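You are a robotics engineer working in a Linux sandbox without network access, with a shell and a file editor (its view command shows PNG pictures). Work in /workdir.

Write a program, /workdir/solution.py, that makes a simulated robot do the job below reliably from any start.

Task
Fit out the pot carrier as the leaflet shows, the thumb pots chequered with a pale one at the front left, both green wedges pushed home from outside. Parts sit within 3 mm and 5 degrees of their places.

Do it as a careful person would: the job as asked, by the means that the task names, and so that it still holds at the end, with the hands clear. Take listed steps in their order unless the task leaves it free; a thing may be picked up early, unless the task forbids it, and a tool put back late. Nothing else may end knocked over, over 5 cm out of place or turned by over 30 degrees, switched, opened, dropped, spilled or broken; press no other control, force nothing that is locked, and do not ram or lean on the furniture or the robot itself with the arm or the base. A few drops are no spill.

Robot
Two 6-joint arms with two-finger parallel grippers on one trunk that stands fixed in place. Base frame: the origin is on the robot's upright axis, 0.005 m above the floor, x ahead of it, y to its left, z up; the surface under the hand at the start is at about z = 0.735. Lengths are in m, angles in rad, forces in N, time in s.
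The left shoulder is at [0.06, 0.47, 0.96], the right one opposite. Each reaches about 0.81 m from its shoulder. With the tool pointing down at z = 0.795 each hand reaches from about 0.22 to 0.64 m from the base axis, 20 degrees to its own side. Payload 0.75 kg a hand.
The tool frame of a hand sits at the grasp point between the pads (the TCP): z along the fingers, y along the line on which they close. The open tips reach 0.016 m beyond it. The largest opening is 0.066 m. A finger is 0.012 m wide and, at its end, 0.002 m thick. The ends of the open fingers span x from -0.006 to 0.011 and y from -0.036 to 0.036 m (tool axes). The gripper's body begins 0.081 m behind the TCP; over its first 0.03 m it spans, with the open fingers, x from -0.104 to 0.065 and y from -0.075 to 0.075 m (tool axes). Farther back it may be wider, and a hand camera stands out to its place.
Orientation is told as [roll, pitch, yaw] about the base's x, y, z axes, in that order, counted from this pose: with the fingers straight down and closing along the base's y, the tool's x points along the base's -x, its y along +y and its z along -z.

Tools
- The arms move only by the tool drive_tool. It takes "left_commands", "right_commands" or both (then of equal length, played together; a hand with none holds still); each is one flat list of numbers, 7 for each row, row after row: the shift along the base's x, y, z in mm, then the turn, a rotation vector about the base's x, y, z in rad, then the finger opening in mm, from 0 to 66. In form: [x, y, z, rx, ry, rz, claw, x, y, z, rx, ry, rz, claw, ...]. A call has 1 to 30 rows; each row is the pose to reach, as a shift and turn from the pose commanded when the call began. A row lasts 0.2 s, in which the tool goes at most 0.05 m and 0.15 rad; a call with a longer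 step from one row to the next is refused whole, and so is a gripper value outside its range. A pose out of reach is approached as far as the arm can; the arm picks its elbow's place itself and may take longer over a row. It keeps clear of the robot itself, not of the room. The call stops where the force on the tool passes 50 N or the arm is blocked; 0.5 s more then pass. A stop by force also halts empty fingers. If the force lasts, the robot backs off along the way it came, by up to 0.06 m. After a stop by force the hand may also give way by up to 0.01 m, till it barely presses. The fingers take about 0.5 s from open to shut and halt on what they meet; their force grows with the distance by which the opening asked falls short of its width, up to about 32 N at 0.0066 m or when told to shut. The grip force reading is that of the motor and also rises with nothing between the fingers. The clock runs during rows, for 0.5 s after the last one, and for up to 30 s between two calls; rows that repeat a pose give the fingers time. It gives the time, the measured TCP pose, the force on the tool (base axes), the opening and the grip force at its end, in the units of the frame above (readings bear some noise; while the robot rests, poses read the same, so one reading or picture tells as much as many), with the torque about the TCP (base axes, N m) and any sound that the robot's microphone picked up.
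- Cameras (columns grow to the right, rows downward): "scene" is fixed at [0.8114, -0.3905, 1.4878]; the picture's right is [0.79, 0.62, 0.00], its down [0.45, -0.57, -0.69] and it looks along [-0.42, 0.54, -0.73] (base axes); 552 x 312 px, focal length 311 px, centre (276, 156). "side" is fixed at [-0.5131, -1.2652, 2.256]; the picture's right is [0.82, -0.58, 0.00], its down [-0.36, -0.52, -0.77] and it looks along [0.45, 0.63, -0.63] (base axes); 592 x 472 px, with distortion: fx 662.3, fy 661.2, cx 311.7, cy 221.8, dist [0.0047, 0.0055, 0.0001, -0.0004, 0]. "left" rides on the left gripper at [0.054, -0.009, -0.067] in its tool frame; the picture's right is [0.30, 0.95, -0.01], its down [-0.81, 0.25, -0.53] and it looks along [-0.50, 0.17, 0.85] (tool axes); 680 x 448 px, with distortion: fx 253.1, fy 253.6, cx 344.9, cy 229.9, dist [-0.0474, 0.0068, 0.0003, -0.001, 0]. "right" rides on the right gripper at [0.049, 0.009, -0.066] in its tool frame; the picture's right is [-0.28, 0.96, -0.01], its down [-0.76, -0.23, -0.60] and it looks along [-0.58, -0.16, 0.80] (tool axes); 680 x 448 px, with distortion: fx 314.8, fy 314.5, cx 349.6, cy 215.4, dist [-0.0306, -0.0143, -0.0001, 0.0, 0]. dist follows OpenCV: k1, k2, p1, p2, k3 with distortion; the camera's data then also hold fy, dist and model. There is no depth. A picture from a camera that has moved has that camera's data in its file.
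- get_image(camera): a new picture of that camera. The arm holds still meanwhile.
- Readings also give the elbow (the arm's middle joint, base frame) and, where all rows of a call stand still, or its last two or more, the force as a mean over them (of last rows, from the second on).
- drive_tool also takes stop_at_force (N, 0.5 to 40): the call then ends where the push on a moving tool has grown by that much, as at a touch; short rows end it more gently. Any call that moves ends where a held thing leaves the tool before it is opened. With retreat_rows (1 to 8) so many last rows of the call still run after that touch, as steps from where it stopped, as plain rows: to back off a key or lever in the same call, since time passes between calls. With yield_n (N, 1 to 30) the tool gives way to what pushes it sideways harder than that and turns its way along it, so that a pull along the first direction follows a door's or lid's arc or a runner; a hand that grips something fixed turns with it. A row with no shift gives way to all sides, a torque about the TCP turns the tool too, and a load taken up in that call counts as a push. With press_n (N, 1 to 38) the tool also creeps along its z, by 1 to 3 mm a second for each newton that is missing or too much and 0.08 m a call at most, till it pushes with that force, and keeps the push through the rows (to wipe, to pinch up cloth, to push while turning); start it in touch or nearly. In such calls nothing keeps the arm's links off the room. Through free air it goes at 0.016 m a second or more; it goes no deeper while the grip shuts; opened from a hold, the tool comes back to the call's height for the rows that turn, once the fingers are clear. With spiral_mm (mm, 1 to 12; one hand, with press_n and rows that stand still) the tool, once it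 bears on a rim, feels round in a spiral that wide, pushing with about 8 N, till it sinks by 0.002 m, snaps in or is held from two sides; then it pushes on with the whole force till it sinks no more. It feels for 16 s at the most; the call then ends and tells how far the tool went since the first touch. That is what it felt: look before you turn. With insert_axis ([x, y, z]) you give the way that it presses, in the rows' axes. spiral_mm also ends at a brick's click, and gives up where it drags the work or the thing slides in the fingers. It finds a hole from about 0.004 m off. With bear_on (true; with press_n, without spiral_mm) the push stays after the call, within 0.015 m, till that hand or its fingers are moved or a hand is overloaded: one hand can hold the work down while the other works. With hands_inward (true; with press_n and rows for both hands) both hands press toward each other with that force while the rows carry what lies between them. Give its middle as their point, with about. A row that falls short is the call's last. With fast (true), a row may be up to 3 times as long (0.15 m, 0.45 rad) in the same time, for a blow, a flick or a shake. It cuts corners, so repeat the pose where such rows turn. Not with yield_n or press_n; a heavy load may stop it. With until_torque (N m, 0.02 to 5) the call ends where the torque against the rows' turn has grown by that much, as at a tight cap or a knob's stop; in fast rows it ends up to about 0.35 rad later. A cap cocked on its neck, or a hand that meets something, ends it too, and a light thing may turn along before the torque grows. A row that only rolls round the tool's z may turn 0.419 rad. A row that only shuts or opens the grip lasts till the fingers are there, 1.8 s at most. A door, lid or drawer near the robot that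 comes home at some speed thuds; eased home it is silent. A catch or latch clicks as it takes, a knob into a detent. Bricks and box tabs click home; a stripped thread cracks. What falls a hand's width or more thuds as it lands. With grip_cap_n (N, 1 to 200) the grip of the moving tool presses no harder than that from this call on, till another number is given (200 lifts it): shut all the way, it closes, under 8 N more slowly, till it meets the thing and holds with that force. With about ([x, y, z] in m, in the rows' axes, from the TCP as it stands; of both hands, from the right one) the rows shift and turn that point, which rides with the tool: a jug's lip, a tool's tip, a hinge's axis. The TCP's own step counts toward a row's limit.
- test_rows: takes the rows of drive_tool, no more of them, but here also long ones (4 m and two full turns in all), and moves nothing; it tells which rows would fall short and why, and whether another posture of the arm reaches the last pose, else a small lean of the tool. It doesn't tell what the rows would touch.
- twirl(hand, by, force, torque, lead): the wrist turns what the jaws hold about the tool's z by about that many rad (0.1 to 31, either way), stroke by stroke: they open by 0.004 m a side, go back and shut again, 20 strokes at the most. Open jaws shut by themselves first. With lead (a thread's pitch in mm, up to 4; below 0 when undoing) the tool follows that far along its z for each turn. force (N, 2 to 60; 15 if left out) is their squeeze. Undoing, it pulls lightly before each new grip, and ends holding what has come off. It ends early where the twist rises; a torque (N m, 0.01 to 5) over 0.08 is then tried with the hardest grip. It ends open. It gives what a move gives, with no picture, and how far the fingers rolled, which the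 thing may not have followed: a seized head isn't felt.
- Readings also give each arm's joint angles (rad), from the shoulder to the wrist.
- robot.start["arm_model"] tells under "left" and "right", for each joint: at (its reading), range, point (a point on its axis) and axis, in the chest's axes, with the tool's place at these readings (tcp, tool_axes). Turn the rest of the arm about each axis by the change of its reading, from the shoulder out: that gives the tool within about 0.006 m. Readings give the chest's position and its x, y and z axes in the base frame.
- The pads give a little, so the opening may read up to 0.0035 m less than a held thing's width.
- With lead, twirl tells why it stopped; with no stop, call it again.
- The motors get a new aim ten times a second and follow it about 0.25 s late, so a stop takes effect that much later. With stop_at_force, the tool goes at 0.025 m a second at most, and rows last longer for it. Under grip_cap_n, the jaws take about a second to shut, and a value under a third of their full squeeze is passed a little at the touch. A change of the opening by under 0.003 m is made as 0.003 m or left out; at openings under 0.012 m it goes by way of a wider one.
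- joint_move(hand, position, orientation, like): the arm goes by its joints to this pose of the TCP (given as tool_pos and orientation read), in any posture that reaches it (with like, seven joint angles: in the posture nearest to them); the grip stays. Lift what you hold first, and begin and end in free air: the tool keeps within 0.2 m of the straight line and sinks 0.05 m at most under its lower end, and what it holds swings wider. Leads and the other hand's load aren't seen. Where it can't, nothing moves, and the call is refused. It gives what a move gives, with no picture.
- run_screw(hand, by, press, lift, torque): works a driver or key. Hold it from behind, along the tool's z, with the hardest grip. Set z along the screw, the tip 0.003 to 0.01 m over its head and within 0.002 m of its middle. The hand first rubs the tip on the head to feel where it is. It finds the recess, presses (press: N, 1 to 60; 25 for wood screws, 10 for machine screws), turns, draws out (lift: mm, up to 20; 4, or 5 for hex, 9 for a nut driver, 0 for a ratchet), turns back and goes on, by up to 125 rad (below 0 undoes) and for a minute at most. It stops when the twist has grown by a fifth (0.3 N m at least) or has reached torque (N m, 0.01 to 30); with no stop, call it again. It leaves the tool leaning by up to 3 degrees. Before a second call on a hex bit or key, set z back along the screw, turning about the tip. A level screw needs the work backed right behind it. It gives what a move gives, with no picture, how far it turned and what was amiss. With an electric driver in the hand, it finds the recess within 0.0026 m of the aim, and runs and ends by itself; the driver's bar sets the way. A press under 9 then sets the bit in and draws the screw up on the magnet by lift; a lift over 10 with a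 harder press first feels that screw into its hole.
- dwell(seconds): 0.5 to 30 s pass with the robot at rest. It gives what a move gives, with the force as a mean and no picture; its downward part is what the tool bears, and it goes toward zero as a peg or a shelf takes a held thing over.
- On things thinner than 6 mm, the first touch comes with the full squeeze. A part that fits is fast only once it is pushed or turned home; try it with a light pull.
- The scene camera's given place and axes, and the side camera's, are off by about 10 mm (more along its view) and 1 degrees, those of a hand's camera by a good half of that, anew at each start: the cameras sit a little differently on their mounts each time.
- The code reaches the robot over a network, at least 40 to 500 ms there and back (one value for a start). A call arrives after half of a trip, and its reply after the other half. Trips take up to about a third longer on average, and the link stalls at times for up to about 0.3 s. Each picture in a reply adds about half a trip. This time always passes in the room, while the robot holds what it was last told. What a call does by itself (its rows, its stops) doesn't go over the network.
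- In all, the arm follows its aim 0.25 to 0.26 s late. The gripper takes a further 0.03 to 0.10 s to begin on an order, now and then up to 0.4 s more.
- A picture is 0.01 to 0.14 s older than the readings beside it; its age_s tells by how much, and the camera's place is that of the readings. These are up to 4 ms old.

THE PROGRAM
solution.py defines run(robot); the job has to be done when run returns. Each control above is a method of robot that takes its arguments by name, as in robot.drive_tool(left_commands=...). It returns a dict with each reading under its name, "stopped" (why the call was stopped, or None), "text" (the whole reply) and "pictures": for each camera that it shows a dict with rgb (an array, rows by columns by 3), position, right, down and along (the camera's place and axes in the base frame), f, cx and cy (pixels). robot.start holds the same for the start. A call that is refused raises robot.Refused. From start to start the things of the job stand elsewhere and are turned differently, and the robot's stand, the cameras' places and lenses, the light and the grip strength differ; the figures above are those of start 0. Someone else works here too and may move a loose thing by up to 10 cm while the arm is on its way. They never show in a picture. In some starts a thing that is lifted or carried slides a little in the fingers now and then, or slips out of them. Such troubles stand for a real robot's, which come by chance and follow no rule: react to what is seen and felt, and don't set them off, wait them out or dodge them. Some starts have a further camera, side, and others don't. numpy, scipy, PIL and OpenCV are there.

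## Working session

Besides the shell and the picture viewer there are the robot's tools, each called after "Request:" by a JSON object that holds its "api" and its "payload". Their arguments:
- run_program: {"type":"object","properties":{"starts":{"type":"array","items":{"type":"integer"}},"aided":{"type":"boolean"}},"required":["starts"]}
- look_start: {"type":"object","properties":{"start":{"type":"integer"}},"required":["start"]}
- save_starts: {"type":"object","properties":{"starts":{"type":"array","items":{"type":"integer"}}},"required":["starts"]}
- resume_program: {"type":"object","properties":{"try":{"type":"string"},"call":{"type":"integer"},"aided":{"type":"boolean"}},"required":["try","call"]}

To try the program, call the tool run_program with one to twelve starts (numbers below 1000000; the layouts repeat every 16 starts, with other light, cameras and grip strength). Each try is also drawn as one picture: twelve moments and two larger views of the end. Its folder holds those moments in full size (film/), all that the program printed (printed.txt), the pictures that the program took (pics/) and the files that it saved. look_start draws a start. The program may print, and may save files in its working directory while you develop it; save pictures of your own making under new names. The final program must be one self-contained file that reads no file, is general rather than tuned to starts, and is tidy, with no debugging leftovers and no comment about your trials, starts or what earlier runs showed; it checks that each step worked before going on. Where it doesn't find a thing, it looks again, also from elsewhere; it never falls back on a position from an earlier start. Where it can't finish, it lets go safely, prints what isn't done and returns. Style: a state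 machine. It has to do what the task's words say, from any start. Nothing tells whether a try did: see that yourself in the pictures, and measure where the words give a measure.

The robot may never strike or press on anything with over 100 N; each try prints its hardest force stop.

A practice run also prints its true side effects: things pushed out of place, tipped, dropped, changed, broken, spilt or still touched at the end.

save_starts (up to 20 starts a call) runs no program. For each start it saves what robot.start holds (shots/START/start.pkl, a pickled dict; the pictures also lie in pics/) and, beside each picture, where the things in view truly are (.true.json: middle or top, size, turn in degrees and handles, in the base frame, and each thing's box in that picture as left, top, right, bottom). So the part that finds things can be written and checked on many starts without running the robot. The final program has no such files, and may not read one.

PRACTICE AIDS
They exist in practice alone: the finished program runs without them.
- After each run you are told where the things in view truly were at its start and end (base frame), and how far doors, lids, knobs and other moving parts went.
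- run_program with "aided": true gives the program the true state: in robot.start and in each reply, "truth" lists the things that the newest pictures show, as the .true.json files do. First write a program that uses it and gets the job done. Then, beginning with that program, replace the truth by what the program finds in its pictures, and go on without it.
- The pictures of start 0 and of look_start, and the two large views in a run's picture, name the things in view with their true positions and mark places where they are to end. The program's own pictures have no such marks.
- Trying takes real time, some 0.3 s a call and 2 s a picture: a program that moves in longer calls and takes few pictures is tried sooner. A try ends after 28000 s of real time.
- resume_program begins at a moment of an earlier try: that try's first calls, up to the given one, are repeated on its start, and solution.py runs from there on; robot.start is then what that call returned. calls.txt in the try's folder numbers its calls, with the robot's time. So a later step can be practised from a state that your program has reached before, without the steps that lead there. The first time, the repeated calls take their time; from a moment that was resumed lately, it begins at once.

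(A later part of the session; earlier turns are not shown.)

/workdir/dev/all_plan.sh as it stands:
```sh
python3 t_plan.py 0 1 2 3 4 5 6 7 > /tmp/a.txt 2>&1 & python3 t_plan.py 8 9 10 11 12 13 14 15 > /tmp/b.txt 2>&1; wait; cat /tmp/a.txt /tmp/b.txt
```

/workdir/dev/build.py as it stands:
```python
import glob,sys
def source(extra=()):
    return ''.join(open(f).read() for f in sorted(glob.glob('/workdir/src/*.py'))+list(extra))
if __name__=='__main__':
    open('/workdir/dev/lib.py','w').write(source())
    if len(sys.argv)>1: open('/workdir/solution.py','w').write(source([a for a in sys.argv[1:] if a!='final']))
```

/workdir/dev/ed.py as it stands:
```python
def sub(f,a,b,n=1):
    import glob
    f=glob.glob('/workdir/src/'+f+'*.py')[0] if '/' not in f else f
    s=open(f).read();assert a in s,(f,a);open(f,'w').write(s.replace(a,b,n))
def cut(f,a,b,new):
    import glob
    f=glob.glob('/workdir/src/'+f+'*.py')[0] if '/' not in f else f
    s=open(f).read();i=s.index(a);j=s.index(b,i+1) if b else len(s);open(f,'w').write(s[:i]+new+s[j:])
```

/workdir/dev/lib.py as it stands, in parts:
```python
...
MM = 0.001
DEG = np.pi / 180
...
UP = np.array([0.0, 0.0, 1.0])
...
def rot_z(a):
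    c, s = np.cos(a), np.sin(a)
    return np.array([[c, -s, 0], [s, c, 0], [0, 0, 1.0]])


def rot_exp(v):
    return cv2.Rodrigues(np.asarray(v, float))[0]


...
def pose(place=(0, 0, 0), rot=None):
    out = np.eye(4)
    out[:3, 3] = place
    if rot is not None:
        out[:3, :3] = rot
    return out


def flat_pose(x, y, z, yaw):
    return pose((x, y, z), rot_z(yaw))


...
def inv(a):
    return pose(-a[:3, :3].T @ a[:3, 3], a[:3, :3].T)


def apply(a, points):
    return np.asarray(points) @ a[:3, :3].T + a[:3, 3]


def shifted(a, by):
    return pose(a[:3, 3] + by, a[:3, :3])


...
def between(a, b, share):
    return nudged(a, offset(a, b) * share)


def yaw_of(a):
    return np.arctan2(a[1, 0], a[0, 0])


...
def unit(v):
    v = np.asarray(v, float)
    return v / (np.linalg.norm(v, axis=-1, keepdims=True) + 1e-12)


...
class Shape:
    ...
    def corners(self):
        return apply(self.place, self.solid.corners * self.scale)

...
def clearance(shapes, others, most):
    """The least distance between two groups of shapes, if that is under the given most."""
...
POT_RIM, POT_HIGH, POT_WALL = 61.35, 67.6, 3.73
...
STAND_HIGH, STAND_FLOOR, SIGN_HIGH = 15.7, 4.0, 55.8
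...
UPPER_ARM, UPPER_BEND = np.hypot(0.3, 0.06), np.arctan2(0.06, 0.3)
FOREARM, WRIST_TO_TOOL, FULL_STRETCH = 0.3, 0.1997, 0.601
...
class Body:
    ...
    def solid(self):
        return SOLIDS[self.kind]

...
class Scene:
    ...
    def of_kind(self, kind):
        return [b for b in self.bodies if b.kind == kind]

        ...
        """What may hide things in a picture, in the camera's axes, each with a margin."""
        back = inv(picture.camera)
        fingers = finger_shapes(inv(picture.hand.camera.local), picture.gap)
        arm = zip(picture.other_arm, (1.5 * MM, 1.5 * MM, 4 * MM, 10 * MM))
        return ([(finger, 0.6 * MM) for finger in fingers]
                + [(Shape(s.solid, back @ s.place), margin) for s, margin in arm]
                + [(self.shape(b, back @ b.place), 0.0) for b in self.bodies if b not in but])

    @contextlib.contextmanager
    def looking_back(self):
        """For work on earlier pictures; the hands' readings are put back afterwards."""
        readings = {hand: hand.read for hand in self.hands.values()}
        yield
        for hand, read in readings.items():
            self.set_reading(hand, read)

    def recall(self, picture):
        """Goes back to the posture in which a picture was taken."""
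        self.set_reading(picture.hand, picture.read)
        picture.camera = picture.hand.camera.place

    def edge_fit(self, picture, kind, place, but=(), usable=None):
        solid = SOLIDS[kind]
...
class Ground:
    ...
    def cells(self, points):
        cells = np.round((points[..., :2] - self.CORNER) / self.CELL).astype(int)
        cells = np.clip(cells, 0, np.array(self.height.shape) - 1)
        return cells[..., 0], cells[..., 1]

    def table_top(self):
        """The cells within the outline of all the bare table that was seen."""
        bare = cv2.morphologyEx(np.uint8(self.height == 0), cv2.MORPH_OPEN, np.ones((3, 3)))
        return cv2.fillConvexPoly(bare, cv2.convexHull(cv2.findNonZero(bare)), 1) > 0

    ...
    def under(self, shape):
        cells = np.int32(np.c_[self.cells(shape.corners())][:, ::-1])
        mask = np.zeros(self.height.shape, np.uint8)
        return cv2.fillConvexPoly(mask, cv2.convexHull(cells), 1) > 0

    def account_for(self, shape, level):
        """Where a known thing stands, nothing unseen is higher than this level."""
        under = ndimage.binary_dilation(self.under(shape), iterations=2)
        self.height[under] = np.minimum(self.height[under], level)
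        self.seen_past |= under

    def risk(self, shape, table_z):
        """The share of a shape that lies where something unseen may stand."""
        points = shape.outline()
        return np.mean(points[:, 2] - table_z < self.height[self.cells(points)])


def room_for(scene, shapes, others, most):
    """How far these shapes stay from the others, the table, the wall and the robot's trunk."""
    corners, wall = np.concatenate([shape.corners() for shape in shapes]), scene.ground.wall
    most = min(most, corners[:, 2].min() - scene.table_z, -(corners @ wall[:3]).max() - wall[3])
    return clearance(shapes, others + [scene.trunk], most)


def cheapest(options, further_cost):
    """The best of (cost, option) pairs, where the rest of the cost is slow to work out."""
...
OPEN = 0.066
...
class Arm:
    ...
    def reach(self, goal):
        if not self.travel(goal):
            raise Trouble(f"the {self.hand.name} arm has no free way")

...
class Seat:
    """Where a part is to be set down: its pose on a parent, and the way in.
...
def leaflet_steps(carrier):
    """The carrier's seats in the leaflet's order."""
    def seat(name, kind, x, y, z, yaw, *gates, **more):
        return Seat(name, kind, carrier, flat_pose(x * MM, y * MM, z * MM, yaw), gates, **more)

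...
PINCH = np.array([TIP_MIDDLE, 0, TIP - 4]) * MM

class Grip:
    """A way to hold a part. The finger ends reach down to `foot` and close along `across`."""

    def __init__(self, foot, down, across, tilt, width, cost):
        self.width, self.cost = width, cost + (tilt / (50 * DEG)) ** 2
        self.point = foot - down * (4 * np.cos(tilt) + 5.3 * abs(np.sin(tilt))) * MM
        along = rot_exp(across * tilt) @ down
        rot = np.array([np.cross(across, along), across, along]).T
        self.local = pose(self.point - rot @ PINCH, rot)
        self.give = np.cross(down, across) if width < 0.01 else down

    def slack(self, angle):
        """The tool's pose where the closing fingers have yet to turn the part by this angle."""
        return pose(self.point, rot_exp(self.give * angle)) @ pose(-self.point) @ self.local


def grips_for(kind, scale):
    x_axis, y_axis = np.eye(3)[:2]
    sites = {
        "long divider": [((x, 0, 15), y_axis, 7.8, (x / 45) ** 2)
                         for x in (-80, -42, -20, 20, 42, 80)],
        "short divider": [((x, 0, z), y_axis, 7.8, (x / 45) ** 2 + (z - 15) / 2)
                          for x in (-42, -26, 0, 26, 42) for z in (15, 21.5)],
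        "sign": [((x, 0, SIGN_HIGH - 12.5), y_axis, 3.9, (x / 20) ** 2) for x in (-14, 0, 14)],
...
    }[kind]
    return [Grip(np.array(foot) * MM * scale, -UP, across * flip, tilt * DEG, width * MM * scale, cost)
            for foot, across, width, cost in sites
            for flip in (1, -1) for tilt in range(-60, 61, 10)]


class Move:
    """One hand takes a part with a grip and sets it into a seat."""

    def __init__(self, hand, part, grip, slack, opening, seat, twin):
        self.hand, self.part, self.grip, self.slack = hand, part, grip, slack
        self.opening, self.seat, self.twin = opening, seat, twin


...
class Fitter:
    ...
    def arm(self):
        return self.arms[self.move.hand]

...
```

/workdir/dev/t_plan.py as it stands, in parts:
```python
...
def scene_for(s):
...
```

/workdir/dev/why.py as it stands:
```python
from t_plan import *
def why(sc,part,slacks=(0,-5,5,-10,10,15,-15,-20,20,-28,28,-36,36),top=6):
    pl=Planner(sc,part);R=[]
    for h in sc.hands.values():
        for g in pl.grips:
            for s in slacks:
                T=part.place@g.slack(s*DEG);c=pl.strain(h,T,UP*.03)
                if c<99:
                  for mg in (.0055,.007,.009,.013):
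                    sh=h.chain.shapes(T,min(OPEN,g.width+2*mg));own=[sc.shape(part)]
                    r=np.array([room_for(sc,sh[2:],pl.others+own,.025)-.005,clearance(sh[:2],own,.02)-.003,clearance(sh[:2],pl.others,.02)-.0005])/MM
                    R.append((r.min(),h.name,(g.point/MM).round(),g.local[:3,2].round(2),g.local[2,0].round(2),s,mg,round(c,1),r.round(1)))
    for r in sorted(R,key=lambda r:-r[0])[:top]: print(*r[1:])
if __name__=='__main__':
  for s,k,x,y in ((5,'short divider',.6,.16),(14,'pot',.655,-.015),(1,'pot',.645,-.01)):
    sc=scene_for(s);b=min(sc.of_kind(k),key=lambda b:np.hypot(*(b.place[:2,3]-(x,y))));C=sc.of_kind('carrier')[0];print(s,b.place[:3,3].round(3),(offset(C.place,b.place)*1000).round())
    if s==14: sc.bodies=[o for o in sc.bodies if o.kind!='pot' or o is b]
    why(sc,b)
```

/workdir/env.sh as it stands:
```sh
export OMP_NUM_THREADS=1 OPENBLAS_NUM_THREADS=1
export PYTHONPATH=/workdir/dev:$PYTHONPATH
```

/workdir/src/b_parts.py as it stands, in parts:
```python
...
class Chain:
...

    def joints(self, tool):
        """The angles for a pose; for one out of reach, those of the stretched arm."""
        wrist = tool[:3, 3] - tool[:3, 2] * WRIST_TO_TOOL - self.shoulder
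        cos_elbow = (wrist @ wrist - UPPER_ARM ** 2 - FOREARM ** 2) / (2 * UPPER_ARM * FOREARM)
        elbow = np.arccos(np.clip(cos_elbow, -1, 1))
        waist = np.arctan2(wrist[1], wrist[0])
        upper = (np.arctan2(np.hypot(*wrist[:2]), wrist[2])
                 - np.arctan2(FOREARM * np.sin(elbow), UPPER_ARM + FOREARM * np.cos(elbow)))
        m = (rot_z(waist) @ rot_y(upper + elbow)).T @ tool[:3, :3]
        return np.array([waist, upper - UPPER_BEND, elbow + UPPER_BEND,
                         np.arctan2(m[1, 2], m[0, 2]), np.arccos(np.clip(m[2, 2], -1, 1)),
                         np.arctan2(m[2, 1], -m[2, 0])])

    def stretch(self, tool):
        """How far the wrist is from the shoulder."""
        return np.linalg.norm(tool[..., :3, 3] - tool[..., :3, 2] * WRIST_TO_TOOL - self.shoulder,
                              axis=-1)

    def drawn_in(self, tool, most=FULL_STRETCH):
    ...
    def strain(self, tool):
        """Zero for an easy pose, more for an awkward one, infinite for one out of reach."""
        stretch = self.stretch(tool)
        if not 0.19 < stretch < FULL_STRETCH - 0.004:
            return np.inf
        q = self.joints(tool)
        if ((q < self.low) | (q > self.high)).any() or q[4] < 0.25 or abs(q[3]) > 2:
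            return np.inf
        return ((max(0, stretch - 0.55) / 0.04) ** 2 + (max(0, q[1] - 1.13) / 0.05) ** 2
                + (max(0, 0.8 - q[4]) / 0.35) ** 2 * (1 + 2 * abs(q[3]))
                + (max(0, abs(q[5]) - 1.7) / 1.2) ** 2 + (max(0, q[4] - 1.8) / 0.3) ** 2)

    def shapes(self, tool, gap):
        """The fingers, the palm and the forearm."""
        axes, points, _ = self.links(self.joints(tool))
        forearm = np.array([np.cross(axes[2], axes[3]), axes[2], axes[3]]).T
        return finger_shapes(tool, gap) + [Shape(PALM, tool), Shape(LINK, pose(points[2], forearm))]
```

```bash
cd /workdir && . env.sh && cd dev && cat > /tmp/e1.py <<'E'
from ed import *
cut('b_','''    def joints(self, tool):''','''    def stretch(self''','''    def joints(self, tool):
        """The angles for a pose, or for many; where out of reach, those of the stretched arm."""
        x, y, z, place = tool.T[:, :3]
        ahead, left, up = ((place - z * WRIST_TO_TOOL).T - self.shoulder).T
        out, waist = np.hypot(ahead, left), np.arctan2(left, ahead)
        cos_elbow = (out ** 2 + up ** 2 - UPPER_ARM ** 2 - FOREARM ** 2) / (2 * UPPER_ARM * FOREARM)
        elbow = np.arccos(np.clip(cos_elbow, -1, 1))
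        upper = (np.arctan2(out, up)
                 - np.arctan2(FOREARM * np.sin(elbow), UPPER_ARM + FOREARM * np.cos(elbow)))
        cos_w, sin_w = np.cos(waist), np.sin(waist)
        cos_f, sin_f = np.cos(upper + elbow), np.sin(upper + elbow)
        x_on, y_on, z_on = ((v[0] * cos_w + v[1] * sin_w) * sin_f + v[2] * cos_f for v in (x, y, z))
        z_down = (z[0] * cos_w + z[1] * sin_w) * cos_f - z[2] * sin_f
        z_left = z[1] * cos_w - z[0] * sin_w
        return np.array([waist, upper - UPPER_BEND, elbow + UPPER_BEND, np.arctan2(z_left, z_down),
                         np.arctan2(np.hypot(z_left, z_down), z_on), np.arctan2(y_on, -x_on)]).T

''')
cut('b_','''        stretch = self.stretch(tool)
        if not''','''    def shapes(self, tool, gap)''','''        stretch, q = self.stretch(tool), self.joints(tool)
        _, shoulder, _, roll, pitch, spin = q.T
        fine = ((stretch > 0.19) & (stretch < FULL_STRETCH - 0.004) & (pitch > 0.25)
                & (abs(roll) < 2) & ((q > self.low) & (q < self.high)).all(-1))
        excess = [(stretch - 0.55) / 0.04, (shoulder - 1.13) / 0.05, (abs(spin) - 1.7) / 1.2,
                  (0.8 - pitch) / 0.35 * np.sqrt(1 + 2 * abs(roll)), (pitch - 1.8) / 0.3]
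        return (np.maximum(excess, 0) ** 2).sum(0) + np.where(fine, 0, np.inf)

''')
cut('g_','''class Grip:''',None,'''class Grip:
    """A way to hold a part. The finger ends reach down to `foot` and close along `across`."""

    def __init__(self, foot, across, tilt, width, cost):
        self.width, self.cost = width, cost + (tilt / (50 * DEG)) ** 2
        self.point = foot + UP * (4 * np.cos(tilt) + 5.3 * abs(np.sin(tilt))) * MM
        along = rot_exp(across * tilt) @ -UP
        rot = np.array([np.cross(across, along), across, along]).T
        self.local = pose(self.point - rot @ PINCH, rot)

    def tool(self, place, slack):
        """The tool's pose where the closing fingers have yet to turn the part by the slack."""
        point, across = apply(place, self.point), place[:3, :3] @ self.local[:3, 1]
        axis = unit(np.cross(UP, across)) if self.width < 0.01 else UP
        return pose(point, rot_exp(axis * slack)) @ pose(-point) @ place @ self.local


def grips_for(kind, scale):
    x_axis, y_axis = np.eye(3)[:2]
    sites = {
        "long divider": [((x, 0, 15), y_axis, 7.8, (x / 45) ** 2)
                         for x in (-80, -42, -20, 20, 42, 80)],
        "short divider": [((x, 0, z), y_axis, 7.8, (x / 45) ** 2 + (z - 15) / 2)
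                          for x in (-42, -26, 0, 26, 42) for z in (15, 21.5)],
        "sign": [((x, 0, SIGN_HIGH - 12.5), y_axis, 3.9, (x / 20) ** 2) for x in (-14, 0, 14)],
        "pot": [((0, 0, POT_RIM - 12), x_axis, 41, 0), ((0, 0, POT_RIM - 12), y_axis, 42, 0)],
        "handle": [((x, 0, 2.5), y_axis, 33.8, (x / 22) ** 2) for x in (-40, -18, 0, 18, 40)],
        "wedge": [((-16, 0, 2.8), y_axis, 19.6, 0)],
    }[kind]
    grips = [Grip(np.array(foot) * MM * scale, across * flip, tilt * DEG, width * MM * scale, cost)
             for foot, across, width, cost in sites
             for flip in (1, -1) for tilt in range(-60, 61, 10)]
    for grip in grips if kind == "wedge" else ():
        lean_over_tenon = max(0, 0.1 - grip.local[0, 2])
        grip.cost += (lean_over_tenon / 0.4) ** 2
    return grips


class Move:
    """One hand takes a part with a grip and sets it into a seat."""

    def __init__(self, hand, part, grip, slack, opening, seat, twin=0):
        self.hand, self.part, self.grip, self.slack = hand, part, grip, slack
        self.opening, self.seat, self.twin = opening, seat, twin
        self.start, self.troubles = part.place, 0

    def shapes(self, scene):
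        """The room that the move takes at both of its ends."""
        place, chain = self.seat.places(scene.scale)[self.twin], self.hand.chain
        return (chain.shapes(self.grip.tool(self.start, self.slack), self.opening)
                + chain.shapes(place @ self.grip.local, self.opening)
                + [scene.shape(self.part, place)])


def rise_of(tool):
    """The steepest way up that stays in the plane between the fingers."""
    return unit(UP - tool[:3, 1] * tool[2, 1])


def table_seat(scene, kind, place):
    local = inv(scene.table.place) @ place
    return Seat("table", kind, scene.table, pose(local[:3, 3] / scene.scale, local[:3, :3]))


def strain_along(hand, tools, way):
    moved = tools.copy()
    moved[..., :3, 3] += way
    return np.maximum(hand.chain.strain(tools), hand.chain.strain(moved))


LET_GO = 0.011
NO_PLAN = (np.inf, None)


class Planner:
    """Weighs the ways to move one part by the arm's posture and by the room that the hand has.

    A hold is a hand with a grip. Movable bodies may be in the way, at a price.
    """

    def __init__(self, scene, part, movable=()):
        self.scene, self.part, self.movable = scene, part, movable
        self.others = scene.shapes([part, *movable])
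        self.holds = list(itertools.product(scene.hands.values(), grips_for(part.kind, scene.scale)))

    def in_the_way(self, shapes):
        return [body for body in self.movable
                if clearance(shapes, [self.scene.shape(body)], 0.008) < 0.008]

    def crowding(self, hand, tool, gap, place):
        scene, own = self.scene, [self.scene.shape(self.part, place)]
        shapes = hand.chain.shapes(tool, gap)
        body = room_for(scene, shapes[2:], self.others + own, 0.025)
        if body < 0.005 or clearance(shapes[:2], own, 0.003) < 0.003:
            return np.inf
        fingers = clearance(shapes[:2], self.others, 0.007)
        if fingers < 0.0005 or min(s.corners()[:, 2].min() for s in shapes[:2]) < scene.table_z:
            return np.inf
        return (((0.025 - body) / 0.01) ** 2 + ((0.007 - fingers) / 0.004) ** 2
                + 30 * scene.ground.risk(shapes[2], scene.table_z)
                + 7 * len(self.in_the_way(shapes + own)))

    def pick(self, hand, grip, slacks):
        """The cost of taking the part where it is, with the best slack and opening."""
        options, place = [], self.part.place
        for slack in np.array(slacks) * DEG:
            cost = strain_along(hand, grip.tool(place, slack), UP * 0.03) + abs(slack) / (6 * DEG)
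            options += [(cost + extra, (slack, min(OPEN, grip.width + 2 * margin * MM)))
                        for margin, extra in ((13, 0), (9, 0.2), (5.5, 0.8), (3.8, 2.5))]
        return cheapest(options, lambda o: self.crowding(hand, grip.tool(place, o[0]), o[1], place))

    def put(self, hand, grip, seat):
        """The cost of setting the part into a seat, and which way round that is best done."""
        places = seat.places(self.scene.scale)
        costs = strain_along(hand, places @ grip.local, seat.way * (seat.entry + 0.012))
        return cheapest(zip(costs, itertools.count()), lambda k: self.crowding(
            hand, places[k] @ grip.local, grip.width + LET_GO, places[k]))

    @functools.cached_property
    def picks(self):
        """Cost, slack and opening for each hold that can take the part where it is."""
        loose = self.scene.shape(self.part).corners()[:, 2].min() < self.scene.table_z + 2.3 * MM
        slacks = (0, -10, 10, -20, 20, -28, 28, -36, 36) if loose else (0, -7, 7)
        found = {hold: self.pick(*hold, slacks) for hold in self.holds}
        return {hold: (cost + hold[1].cost, how) for hold, (cost, how) in found.items() if how}

    def move(self, hold, seat, twin=0):
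        return Move(hold[0], self.part, hold[1], *self.picks[hold][1], seat, twin)

    def direct(self, seat):
        """The cost of the best single move into the seat, and that move."""
        put = functools.lru_cache(None)(lambda hold: self.put(*hold, seat))
        options = [(cost, hold) for hold, (cost, _) in self.picks.items()]
        cost, hold = cheapest(options, lambda hold: 1.5 * put(hold)[0])
        return (cost, self.move(hold, seat, put(hold)[1])) if hold else NO_PLAN

    def free_places(self):
        """Poses at which the part may stand on bare table."""
        scene, ground = self.scene, self.scene.ground
        room = ground.room(self.others)
        places = np.array([flat_pose(x, y, scene.table_z, yaw)
                           for x, y in ground.spots[::2, ::2][room[::2, ::2] > 0.025]
                           for yaw in np.arange(0, 2 * np.pi, np.pi / 8)]).reshape(-1, 4, 4)
        outline = self.part.solid.outline[::3] * scene.scale
        spare = room[ground.cells(outline @ places[:, :2, :3].transpose(0, 2, 1)
                                  + places[:, None, :2, 3])].min(1)
        return places[spare > 0.012], (0.02 / spare[spare > 0.012]) ** 2

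    def best_stop(self, *stages, keep_off=()):
        """The best pose on the table for a hold of each stage: cost, pose and the first hold.

        A stage gives the cost so far for each of its holds.
        """
        places, bounds = self.free_places()
        bounds += 2 * np.linalg.norm((places - self.part.place)[:, :2, 3], axis=1)
        tables = []
        for costs in stages:
            holds = sorted(costs, key=costs.get)[:20]
            table = np.array([costs[hand, grip] + strain_along(hand, places @ grip.local, UP * 0.03)
                              for hand, grip in holds]).reshape(len(holds), len(places))
            bounds += table.min(0, initial=np.inf)
            tables.append((holds, table))

        def chosen(k):
            for holds, table in tables:
                options = [(table[h, k] - table[:, k].min(), holds[h])
                           for h in np.argsort(table[:, k])[:3]]
                yield cheapest(options, lambda hold: self.crowding(
                    hold[0], places[k] @ hold[1].local, min(OPEN, hold[1].width + 0.02), places[k]))

        def further_cost(k):
            if clearance([self.scene.shape(self.part, places[k])], keep_off, 0.04) < 0.04:
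                return np.inf
            return sum(cost for cost, _ in chosen(k))

        cost, k = cheapest([(bounds[k], k) for k in np.argsort(bounds)[:1500]], further_cost)
        if k is None:
            return np.inf, None, None
        return cost, table_seat(self.scene, self.part.kind, places[k]), next(chosen(k))[1]

    def onto_table(self, *later_stages, keep_off=()):
        firsts = {hold: cost for hold, (cost, _) in self.picks.items()}
        cost, stop, hold = self.best_stop(firsts, *later_stages, keep_off=keep_off)
        return (cost + 2.5, self.move(hold, stop)) if stop else NO_PLAN

    def by_way_of_table(self, seat):
        """The cost of the best pair of moves with a stop on the table, and the first of them."""
        if not self.picks:
            return NO_PLAN
        return self.onto_table({hold: 1.5 * self.put(*hold, seat)[0] + hold[1].cost
                                for hold in self.holds})


def best_of(plans):
    return min(plans, key=lambda plan: plan[0], default=NO_PLAN)


def plan_transfer(scene, parts, seat, movable=()):
    planners = [Planner(scene, part, movable) for part in parts]
    best = best_of(planner.direct(seat) for planner in planners)
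    if best[0] > 7:
        easiest = min(planners, key=lambda planner: best_of(planner.picks.values())[0])
        best = best_of([best, easiest.by_way_of_table(seat)])
    return best


def plan_clearing(scene, parts, seat):
    """A move that takes a pot out of the way of one of these parts."""
    movable = [pot for pot in scene.of_kind("pot") if pot.parent is scene.table and pot not in parts]
    cost, wanted = plan_transfer(scene, parts, seat, movable) if movable else NO_PLAN
    if wanted is None:
        return NO_PLAN
    room = wanted.shapes(scene)
    more, move = best_of(Planner(scene, pot).onto_table(keep_off=room)
                         for pot in Planner(scene, wanted.part, movable).in_the_way(room))
    return cost + max(0, more - 7), move


def plan_slide(scene, handle, place):
    """A move that slides the carrier to this pose by its handle."""
    carrier = handle.parent
    others = [scene.shape(body) for body in scene.bodies if carrier not in (body, body.parent)]
    bare = (scene.ground.room([]) > 0.012) | scene.ground.under(scene.shape(carrier))
    least = clearance([scene.shape(carrier)], others, 0.008) - 0.001
    for share in np.linspace(0.2, 1, 5):
        shape = scene.shape(carrier, between(carrier.place, place, share))
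        if not bare[scene.ground.under(shape)].all() or clearance([shape], others, least) < least:
            return NO_PLAN
    planner = Planner(scene, handle)
    cost, hold = best_of((cost + hand.chain.strain(place @ handle.local @ grip.local), (hand, grip))
                         for (hand, grip), (cost, _) in planner.picks.items())
    if cost == np.inf:
        return NO_PLAN
    return cost + 4, planner.move(hold, table_seat(scene, "carrier", place))


def plan_fetching(scene, parts, seat):
    """A slide of the carrier that brings the seat within reach."""
    carrier, options = seat.parent, []
    for handle in (body for body in scene.of_kind("handle") if body.parent is carrier):
        for far, turn in itertools.product((0.025, 0.04, 0.06, 0.09), (-30, 0, 30, 150, 180, 210)):
            place = shifted(carrier.place, rot_z(turn * DEG) @ carrier.place[:3, 0] * far)
            cost, move = plan_slide(scene, handle, place)
            options.append((cost + (far / 0.04) ** 2 + abs(np.sin(turn * DEG)), move))

    def further_cost(move):
        with scene.supposing(carrier, move.seat.places(scene.scale)[0]):
            return best_of(Planner(scene, part).direct(seat) for part in parts)[0]

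    return cheapest(options, further_cost)


def plan_move(scene, parts, seat):
    """The cost of bringing one of these parts to the seat, and the next move toward that."""
    best = NO_PLAN
    for plan in (plan_transfer, plan_clearing, plan_fetching):
        if best[0] > 12:
            best = best_of([best, plan(scene, parts, seat)])
    return best
''')
sub('e_space','''    def account_for(self''','''    def room(self, shapes):
        """How far each cell is from these shapes and from anything else that isn't bare table."""
        free = self.table_top() & (self.height == 0)
        for shape in shapes:
            free &= ~self.under(shape)
        return ndimage.distance_transform_edt(free) * self.CELL

    def account_for(self''')
sub('d_','''    def recall(self''','''    @contextlib.contextmanager
    def supposing(self, body, place):
        local, body.local = body.local, inv(body.parent.place) @ place
        yield
        body.local = local

    def recall(self''')
E
python3 /tmp/e1.py; python3 build.py; sh all_plan.sh
```

```text
# 0 34s  lo:L0/0 sh:L1/10 sh:L3/20 sh:L4/30s10 si:L0/20 L1/20 L4/30 L4/30s10 R3/0>L0/20 R5/0>L3/20 R4/20>L0/0 R5/30>L1/10 R6/20>L2/20 ha:L4/0 we:L2/-10 we:?L7/-30
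# 1 32s  lo:L1/10 sh:L1/10 sh:L7/20s10 sh:L3/30 si:L1/30 R5/20>L1/20 L5/30s10 R6/30>L1/10 *R33/40>R27/60s36>L8/40 L6/10 L3/20 R6/0>L3/20 R6/30>L3/30 ha:L2/10 we:L2/30 we:L12/0>R8/50
# 2 31s  lo:L0/0 sh:L0/0 sh:L9/20 sh:L6/20 si:L0/0 L2/20 L2/20 L3/20 R4/20>L0/20 L2/20 L0/0 L1/10 L3/20 ha:L0/0 we:L2/0 we:L3/-10
# 3 28s  lo:L0/0 sh:L0/0 sh:L5/20 sh:L10/10s10 si:L0/30 L0/20 L1/10 R3/0>L0/0 R4/10>L0/20 L2/20 L2/20 L4/20 R5/0>L2/20 ha:L0/0 we:L4/-20 we:L2/10
# 4 25s  lo:L3/0s10 sh:L1/10 sh:L5/20 sh:L6/20 si:L0/10 R3/10>L0/20 L6/30s10 R5/30>L1/10 NONE(3) NONE(48) L2/10 R5/0>L2/20 R6/20>L3/20 ha:L2/30 we:L3/0 we:?L7/-10>R3/30
# 5 37s  lo:L2/0 sh:L2/10s10 sh:L8/20s10 sh:L17/20 si:L0/10 L1/20 L3/30 R3/0>L0/20 R6/20>L2/30 R6/0>L3/20 R4/0>L0/0 R5/10>L2/20 R6/20>L2/20 ha:L4/10s10 we:?L3/-10 we:?L7/-10>R3/30
# 6 33s  lo:L6/20>L0/20 sh:L1/10 sh:L3/30 sh:L5/20>L1/30 si:L0/0 L3/30 R4/20>L1/20 R4/10>L0/30 R8/10>L5/30 L5/20 L4/40 R7/20>L4/30 R12/60s10>L4/40 ha:L1/20 we:L2/0 we:*L15/20[-5.  4.]>L8/-30
# 7 38s  lo:L3/0s7 sh:L0/0 sh:L4/20 sh:L3/30 si:L0/20 L3/30 R4/20>L0/0 R5/20>L1/20 R5/20>L1/20 L3/20 L2/0 L2/10 R7/40>L3/20 ha:L8/10s10 we:L2/10 we:L6/-30
# 8 52s  lo:L0/0 sh:L0/0 sh:L9/10>L6/20 sh:L7/20s10 si:L0/20 L0/20 L2/30 R3/0>L0/10 R3/20>L0/20 R5/0>L3/20 L2/10 R4/10>L1/10 R7/30>L2/20 ha:L7/30s20 we:L2/0 we:L6/10>R2/30
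# 9 37s  lo:L1/20 sh:L0/10 sh:L3/20 sh:L2/30 si:L0/0 L2/60 R4/0>L1/20 R5/30>L0/30 R10/30>L4/30 L6/10 L4/30 R7/10>L4/20 R15/50s20>L3/30 ha:L4/10s10 we:L2/10 we:?L7/-10>R3/30
# 10 43s  lo:L0/0 sh:L0/0 sh:L11/0s20>L3/20 sh:L9/0s20>L1/30 si:L0/20 L3/40s10 R4/0>L0/20 R3/10>L0/20 R7/30>L2/30 L3/20 L6/30 L4/40 R4/50 ha:L0/10 we:L2/0 we:R6/0>R3/40
# 11 29s  lo:L2/0 sh:L0/0 sh:L6/30 sh:L5/20s10 si:L1/10s7 L5/20 L2/20 L7/40 R6/40>L0/20 L2/20 L0/0 L1/10 R6/30>L2/20 ha:L2/0 we:L2/10 we:L5/-10
# 12 25s  lo:L5/0s7 sh:L0/0 sh:L1/30 sh:L5/30s20 si:L0/20 L3/20 L1/20 L1/40 R3/0>L0/20 L3/20 L4/30 L7/40 R8/60s10 ha:L1/0 we:L3/10 we:?L5/-20
# 13 27s  lo:L3/0 sh:L0/0 sh:L2/20 sh:L2/30 si:L0/20 L3/10 L1/20 R4/20>L0/10 L6/30s20 L3/20 L5/30 R4/20>L0/0 R7/40>L2/20 ha:L2/0 we:L2/10 we:L5/-20
# 14 27s  lo:L0/0 sh:L0/0 sh:L4/20 sh:L6/20s10 si:L0/20 L1/20 L4/30 L3/20 R4/20>L1/20 L3/20 L0/0 L4/40 R16/50s28>L3/20 ha:L0/0 we:L2/10 we:L11/0>L8/-40
# 15 33s  lo:L0/0 sh:L1/10 sh:L5/20 sh:L5/20s10 si:L0/20 L1/20 L6/30s10 R4/20>L1/20 R4/30>L0/20 L3/20 R5/0>L2/0 R5/10>L2/10 R5/30 ha:L1/0 we:L2/0 we:R5/10
```

```bash
cd /workdir && . env.sh && cd dev && python3 - <<'E'
from why import *
for s,x,y in((1,.646,-.008),(4,.62,-.01)):
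    sc=scene_for(s);b=min(sc.of_kind('pot'),key=lambda b:np.hypot(*(b.place[:2,3]-(x,y))));C=sc.of_kind('carrier')[0];sh=[np.median(b.shades) for b in sc.of_kind('pot')];mid=(max(sh)+min(sh))/2
    sc.bodies=[o for o in sc.bodies if o.kind!='pot' or o is b or np.median(o.shades)<mid];mv=[p for p in sc.of_kind('pot') if p is not b]
    pl=Planner(sc,b,mv);print(s,b.place[:3,3].round(3),yaw_of(b.place)/DEG)
    for (h,g),(c,how) in sorted(pl.picks.items(),key=lambda i:i[1][0])[:5]: print(h.name,g.local[:3,2].round(2),g.local[2,0].round(2),round(c,1),how[0]/DEG,strain_along(h,g.tool(b.place,how[0]),UP*.03).round(1))
    for seat in leaflet_steps(C)[8:13:4]:
        print(seat.name,seat.places(sc.scale)[0][:3,3].round(3),sorted((round(float(pl.put(h,g,seat)[0]),1),h.name[0],int(round(np.arccos(-g.local[2,2])/DEG))) for h,g in pl.holds)[:6])
E
```

```text
1 [ 0.646 -0.008  0.734] 93.66784020528155
right [ 0.87  0.   -0.5 ] -0.87 21.0 -36.0 6.6
right [ 0.87  0.   -0.5 ] 0.87 22.8 -36.0 6.6
pale pot 4 at the back [0.578 0.066 0.742] [(0.9, 'l', 40), (0.9, 'l', 40), (1.5, 'l', 40), (1.5, 'l', 40), (1.6, 'l', 50), (1.6, 'l', 50)]
dark pot 4 at the front [0.519 0.068 0.742] [(0.0, 'l', 30), (0.0, 'l', 30), (0.0, 'l', 30), (0.0, 'l', 30), (0.0, 'l', 40), (0.0, 'l', 40)]
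4 [ 0.62  -0.016  0.739] -99.0
right [-0.77  0.   -0.64] 0.77 6.5 -20.0 2.2
right [-0.64  0.   -0.77] 0.64 7.0 -20.0 3.0
right [-0.87  0.   -0.5 ] -0.87 11.9 -10.0 1.8
right [-0.77  0.   -0.64] -0.77 13.3 -20.0 1.9
right [-0.87  0.   -0.5 ] 0.87 13.5 -10.0 1.7
pale pot 4 at the back [0.554 0.06  0.747] [(inf, 'l', 0), (inf, 'l', 0), (inf, 'l', 0), (inf, 'l', 0), (inf, 'l', 10), (inf, 'l', 10)]
dark pot 4 at the front [0.498 0.079 0.747] [(0.0, 'l', 40), (0.0, 'l', 40), (0.1, 'l', 30), (0.1, 'l', 30), (0.3, 'l', 20), (0.3, 'l', 20)]
```

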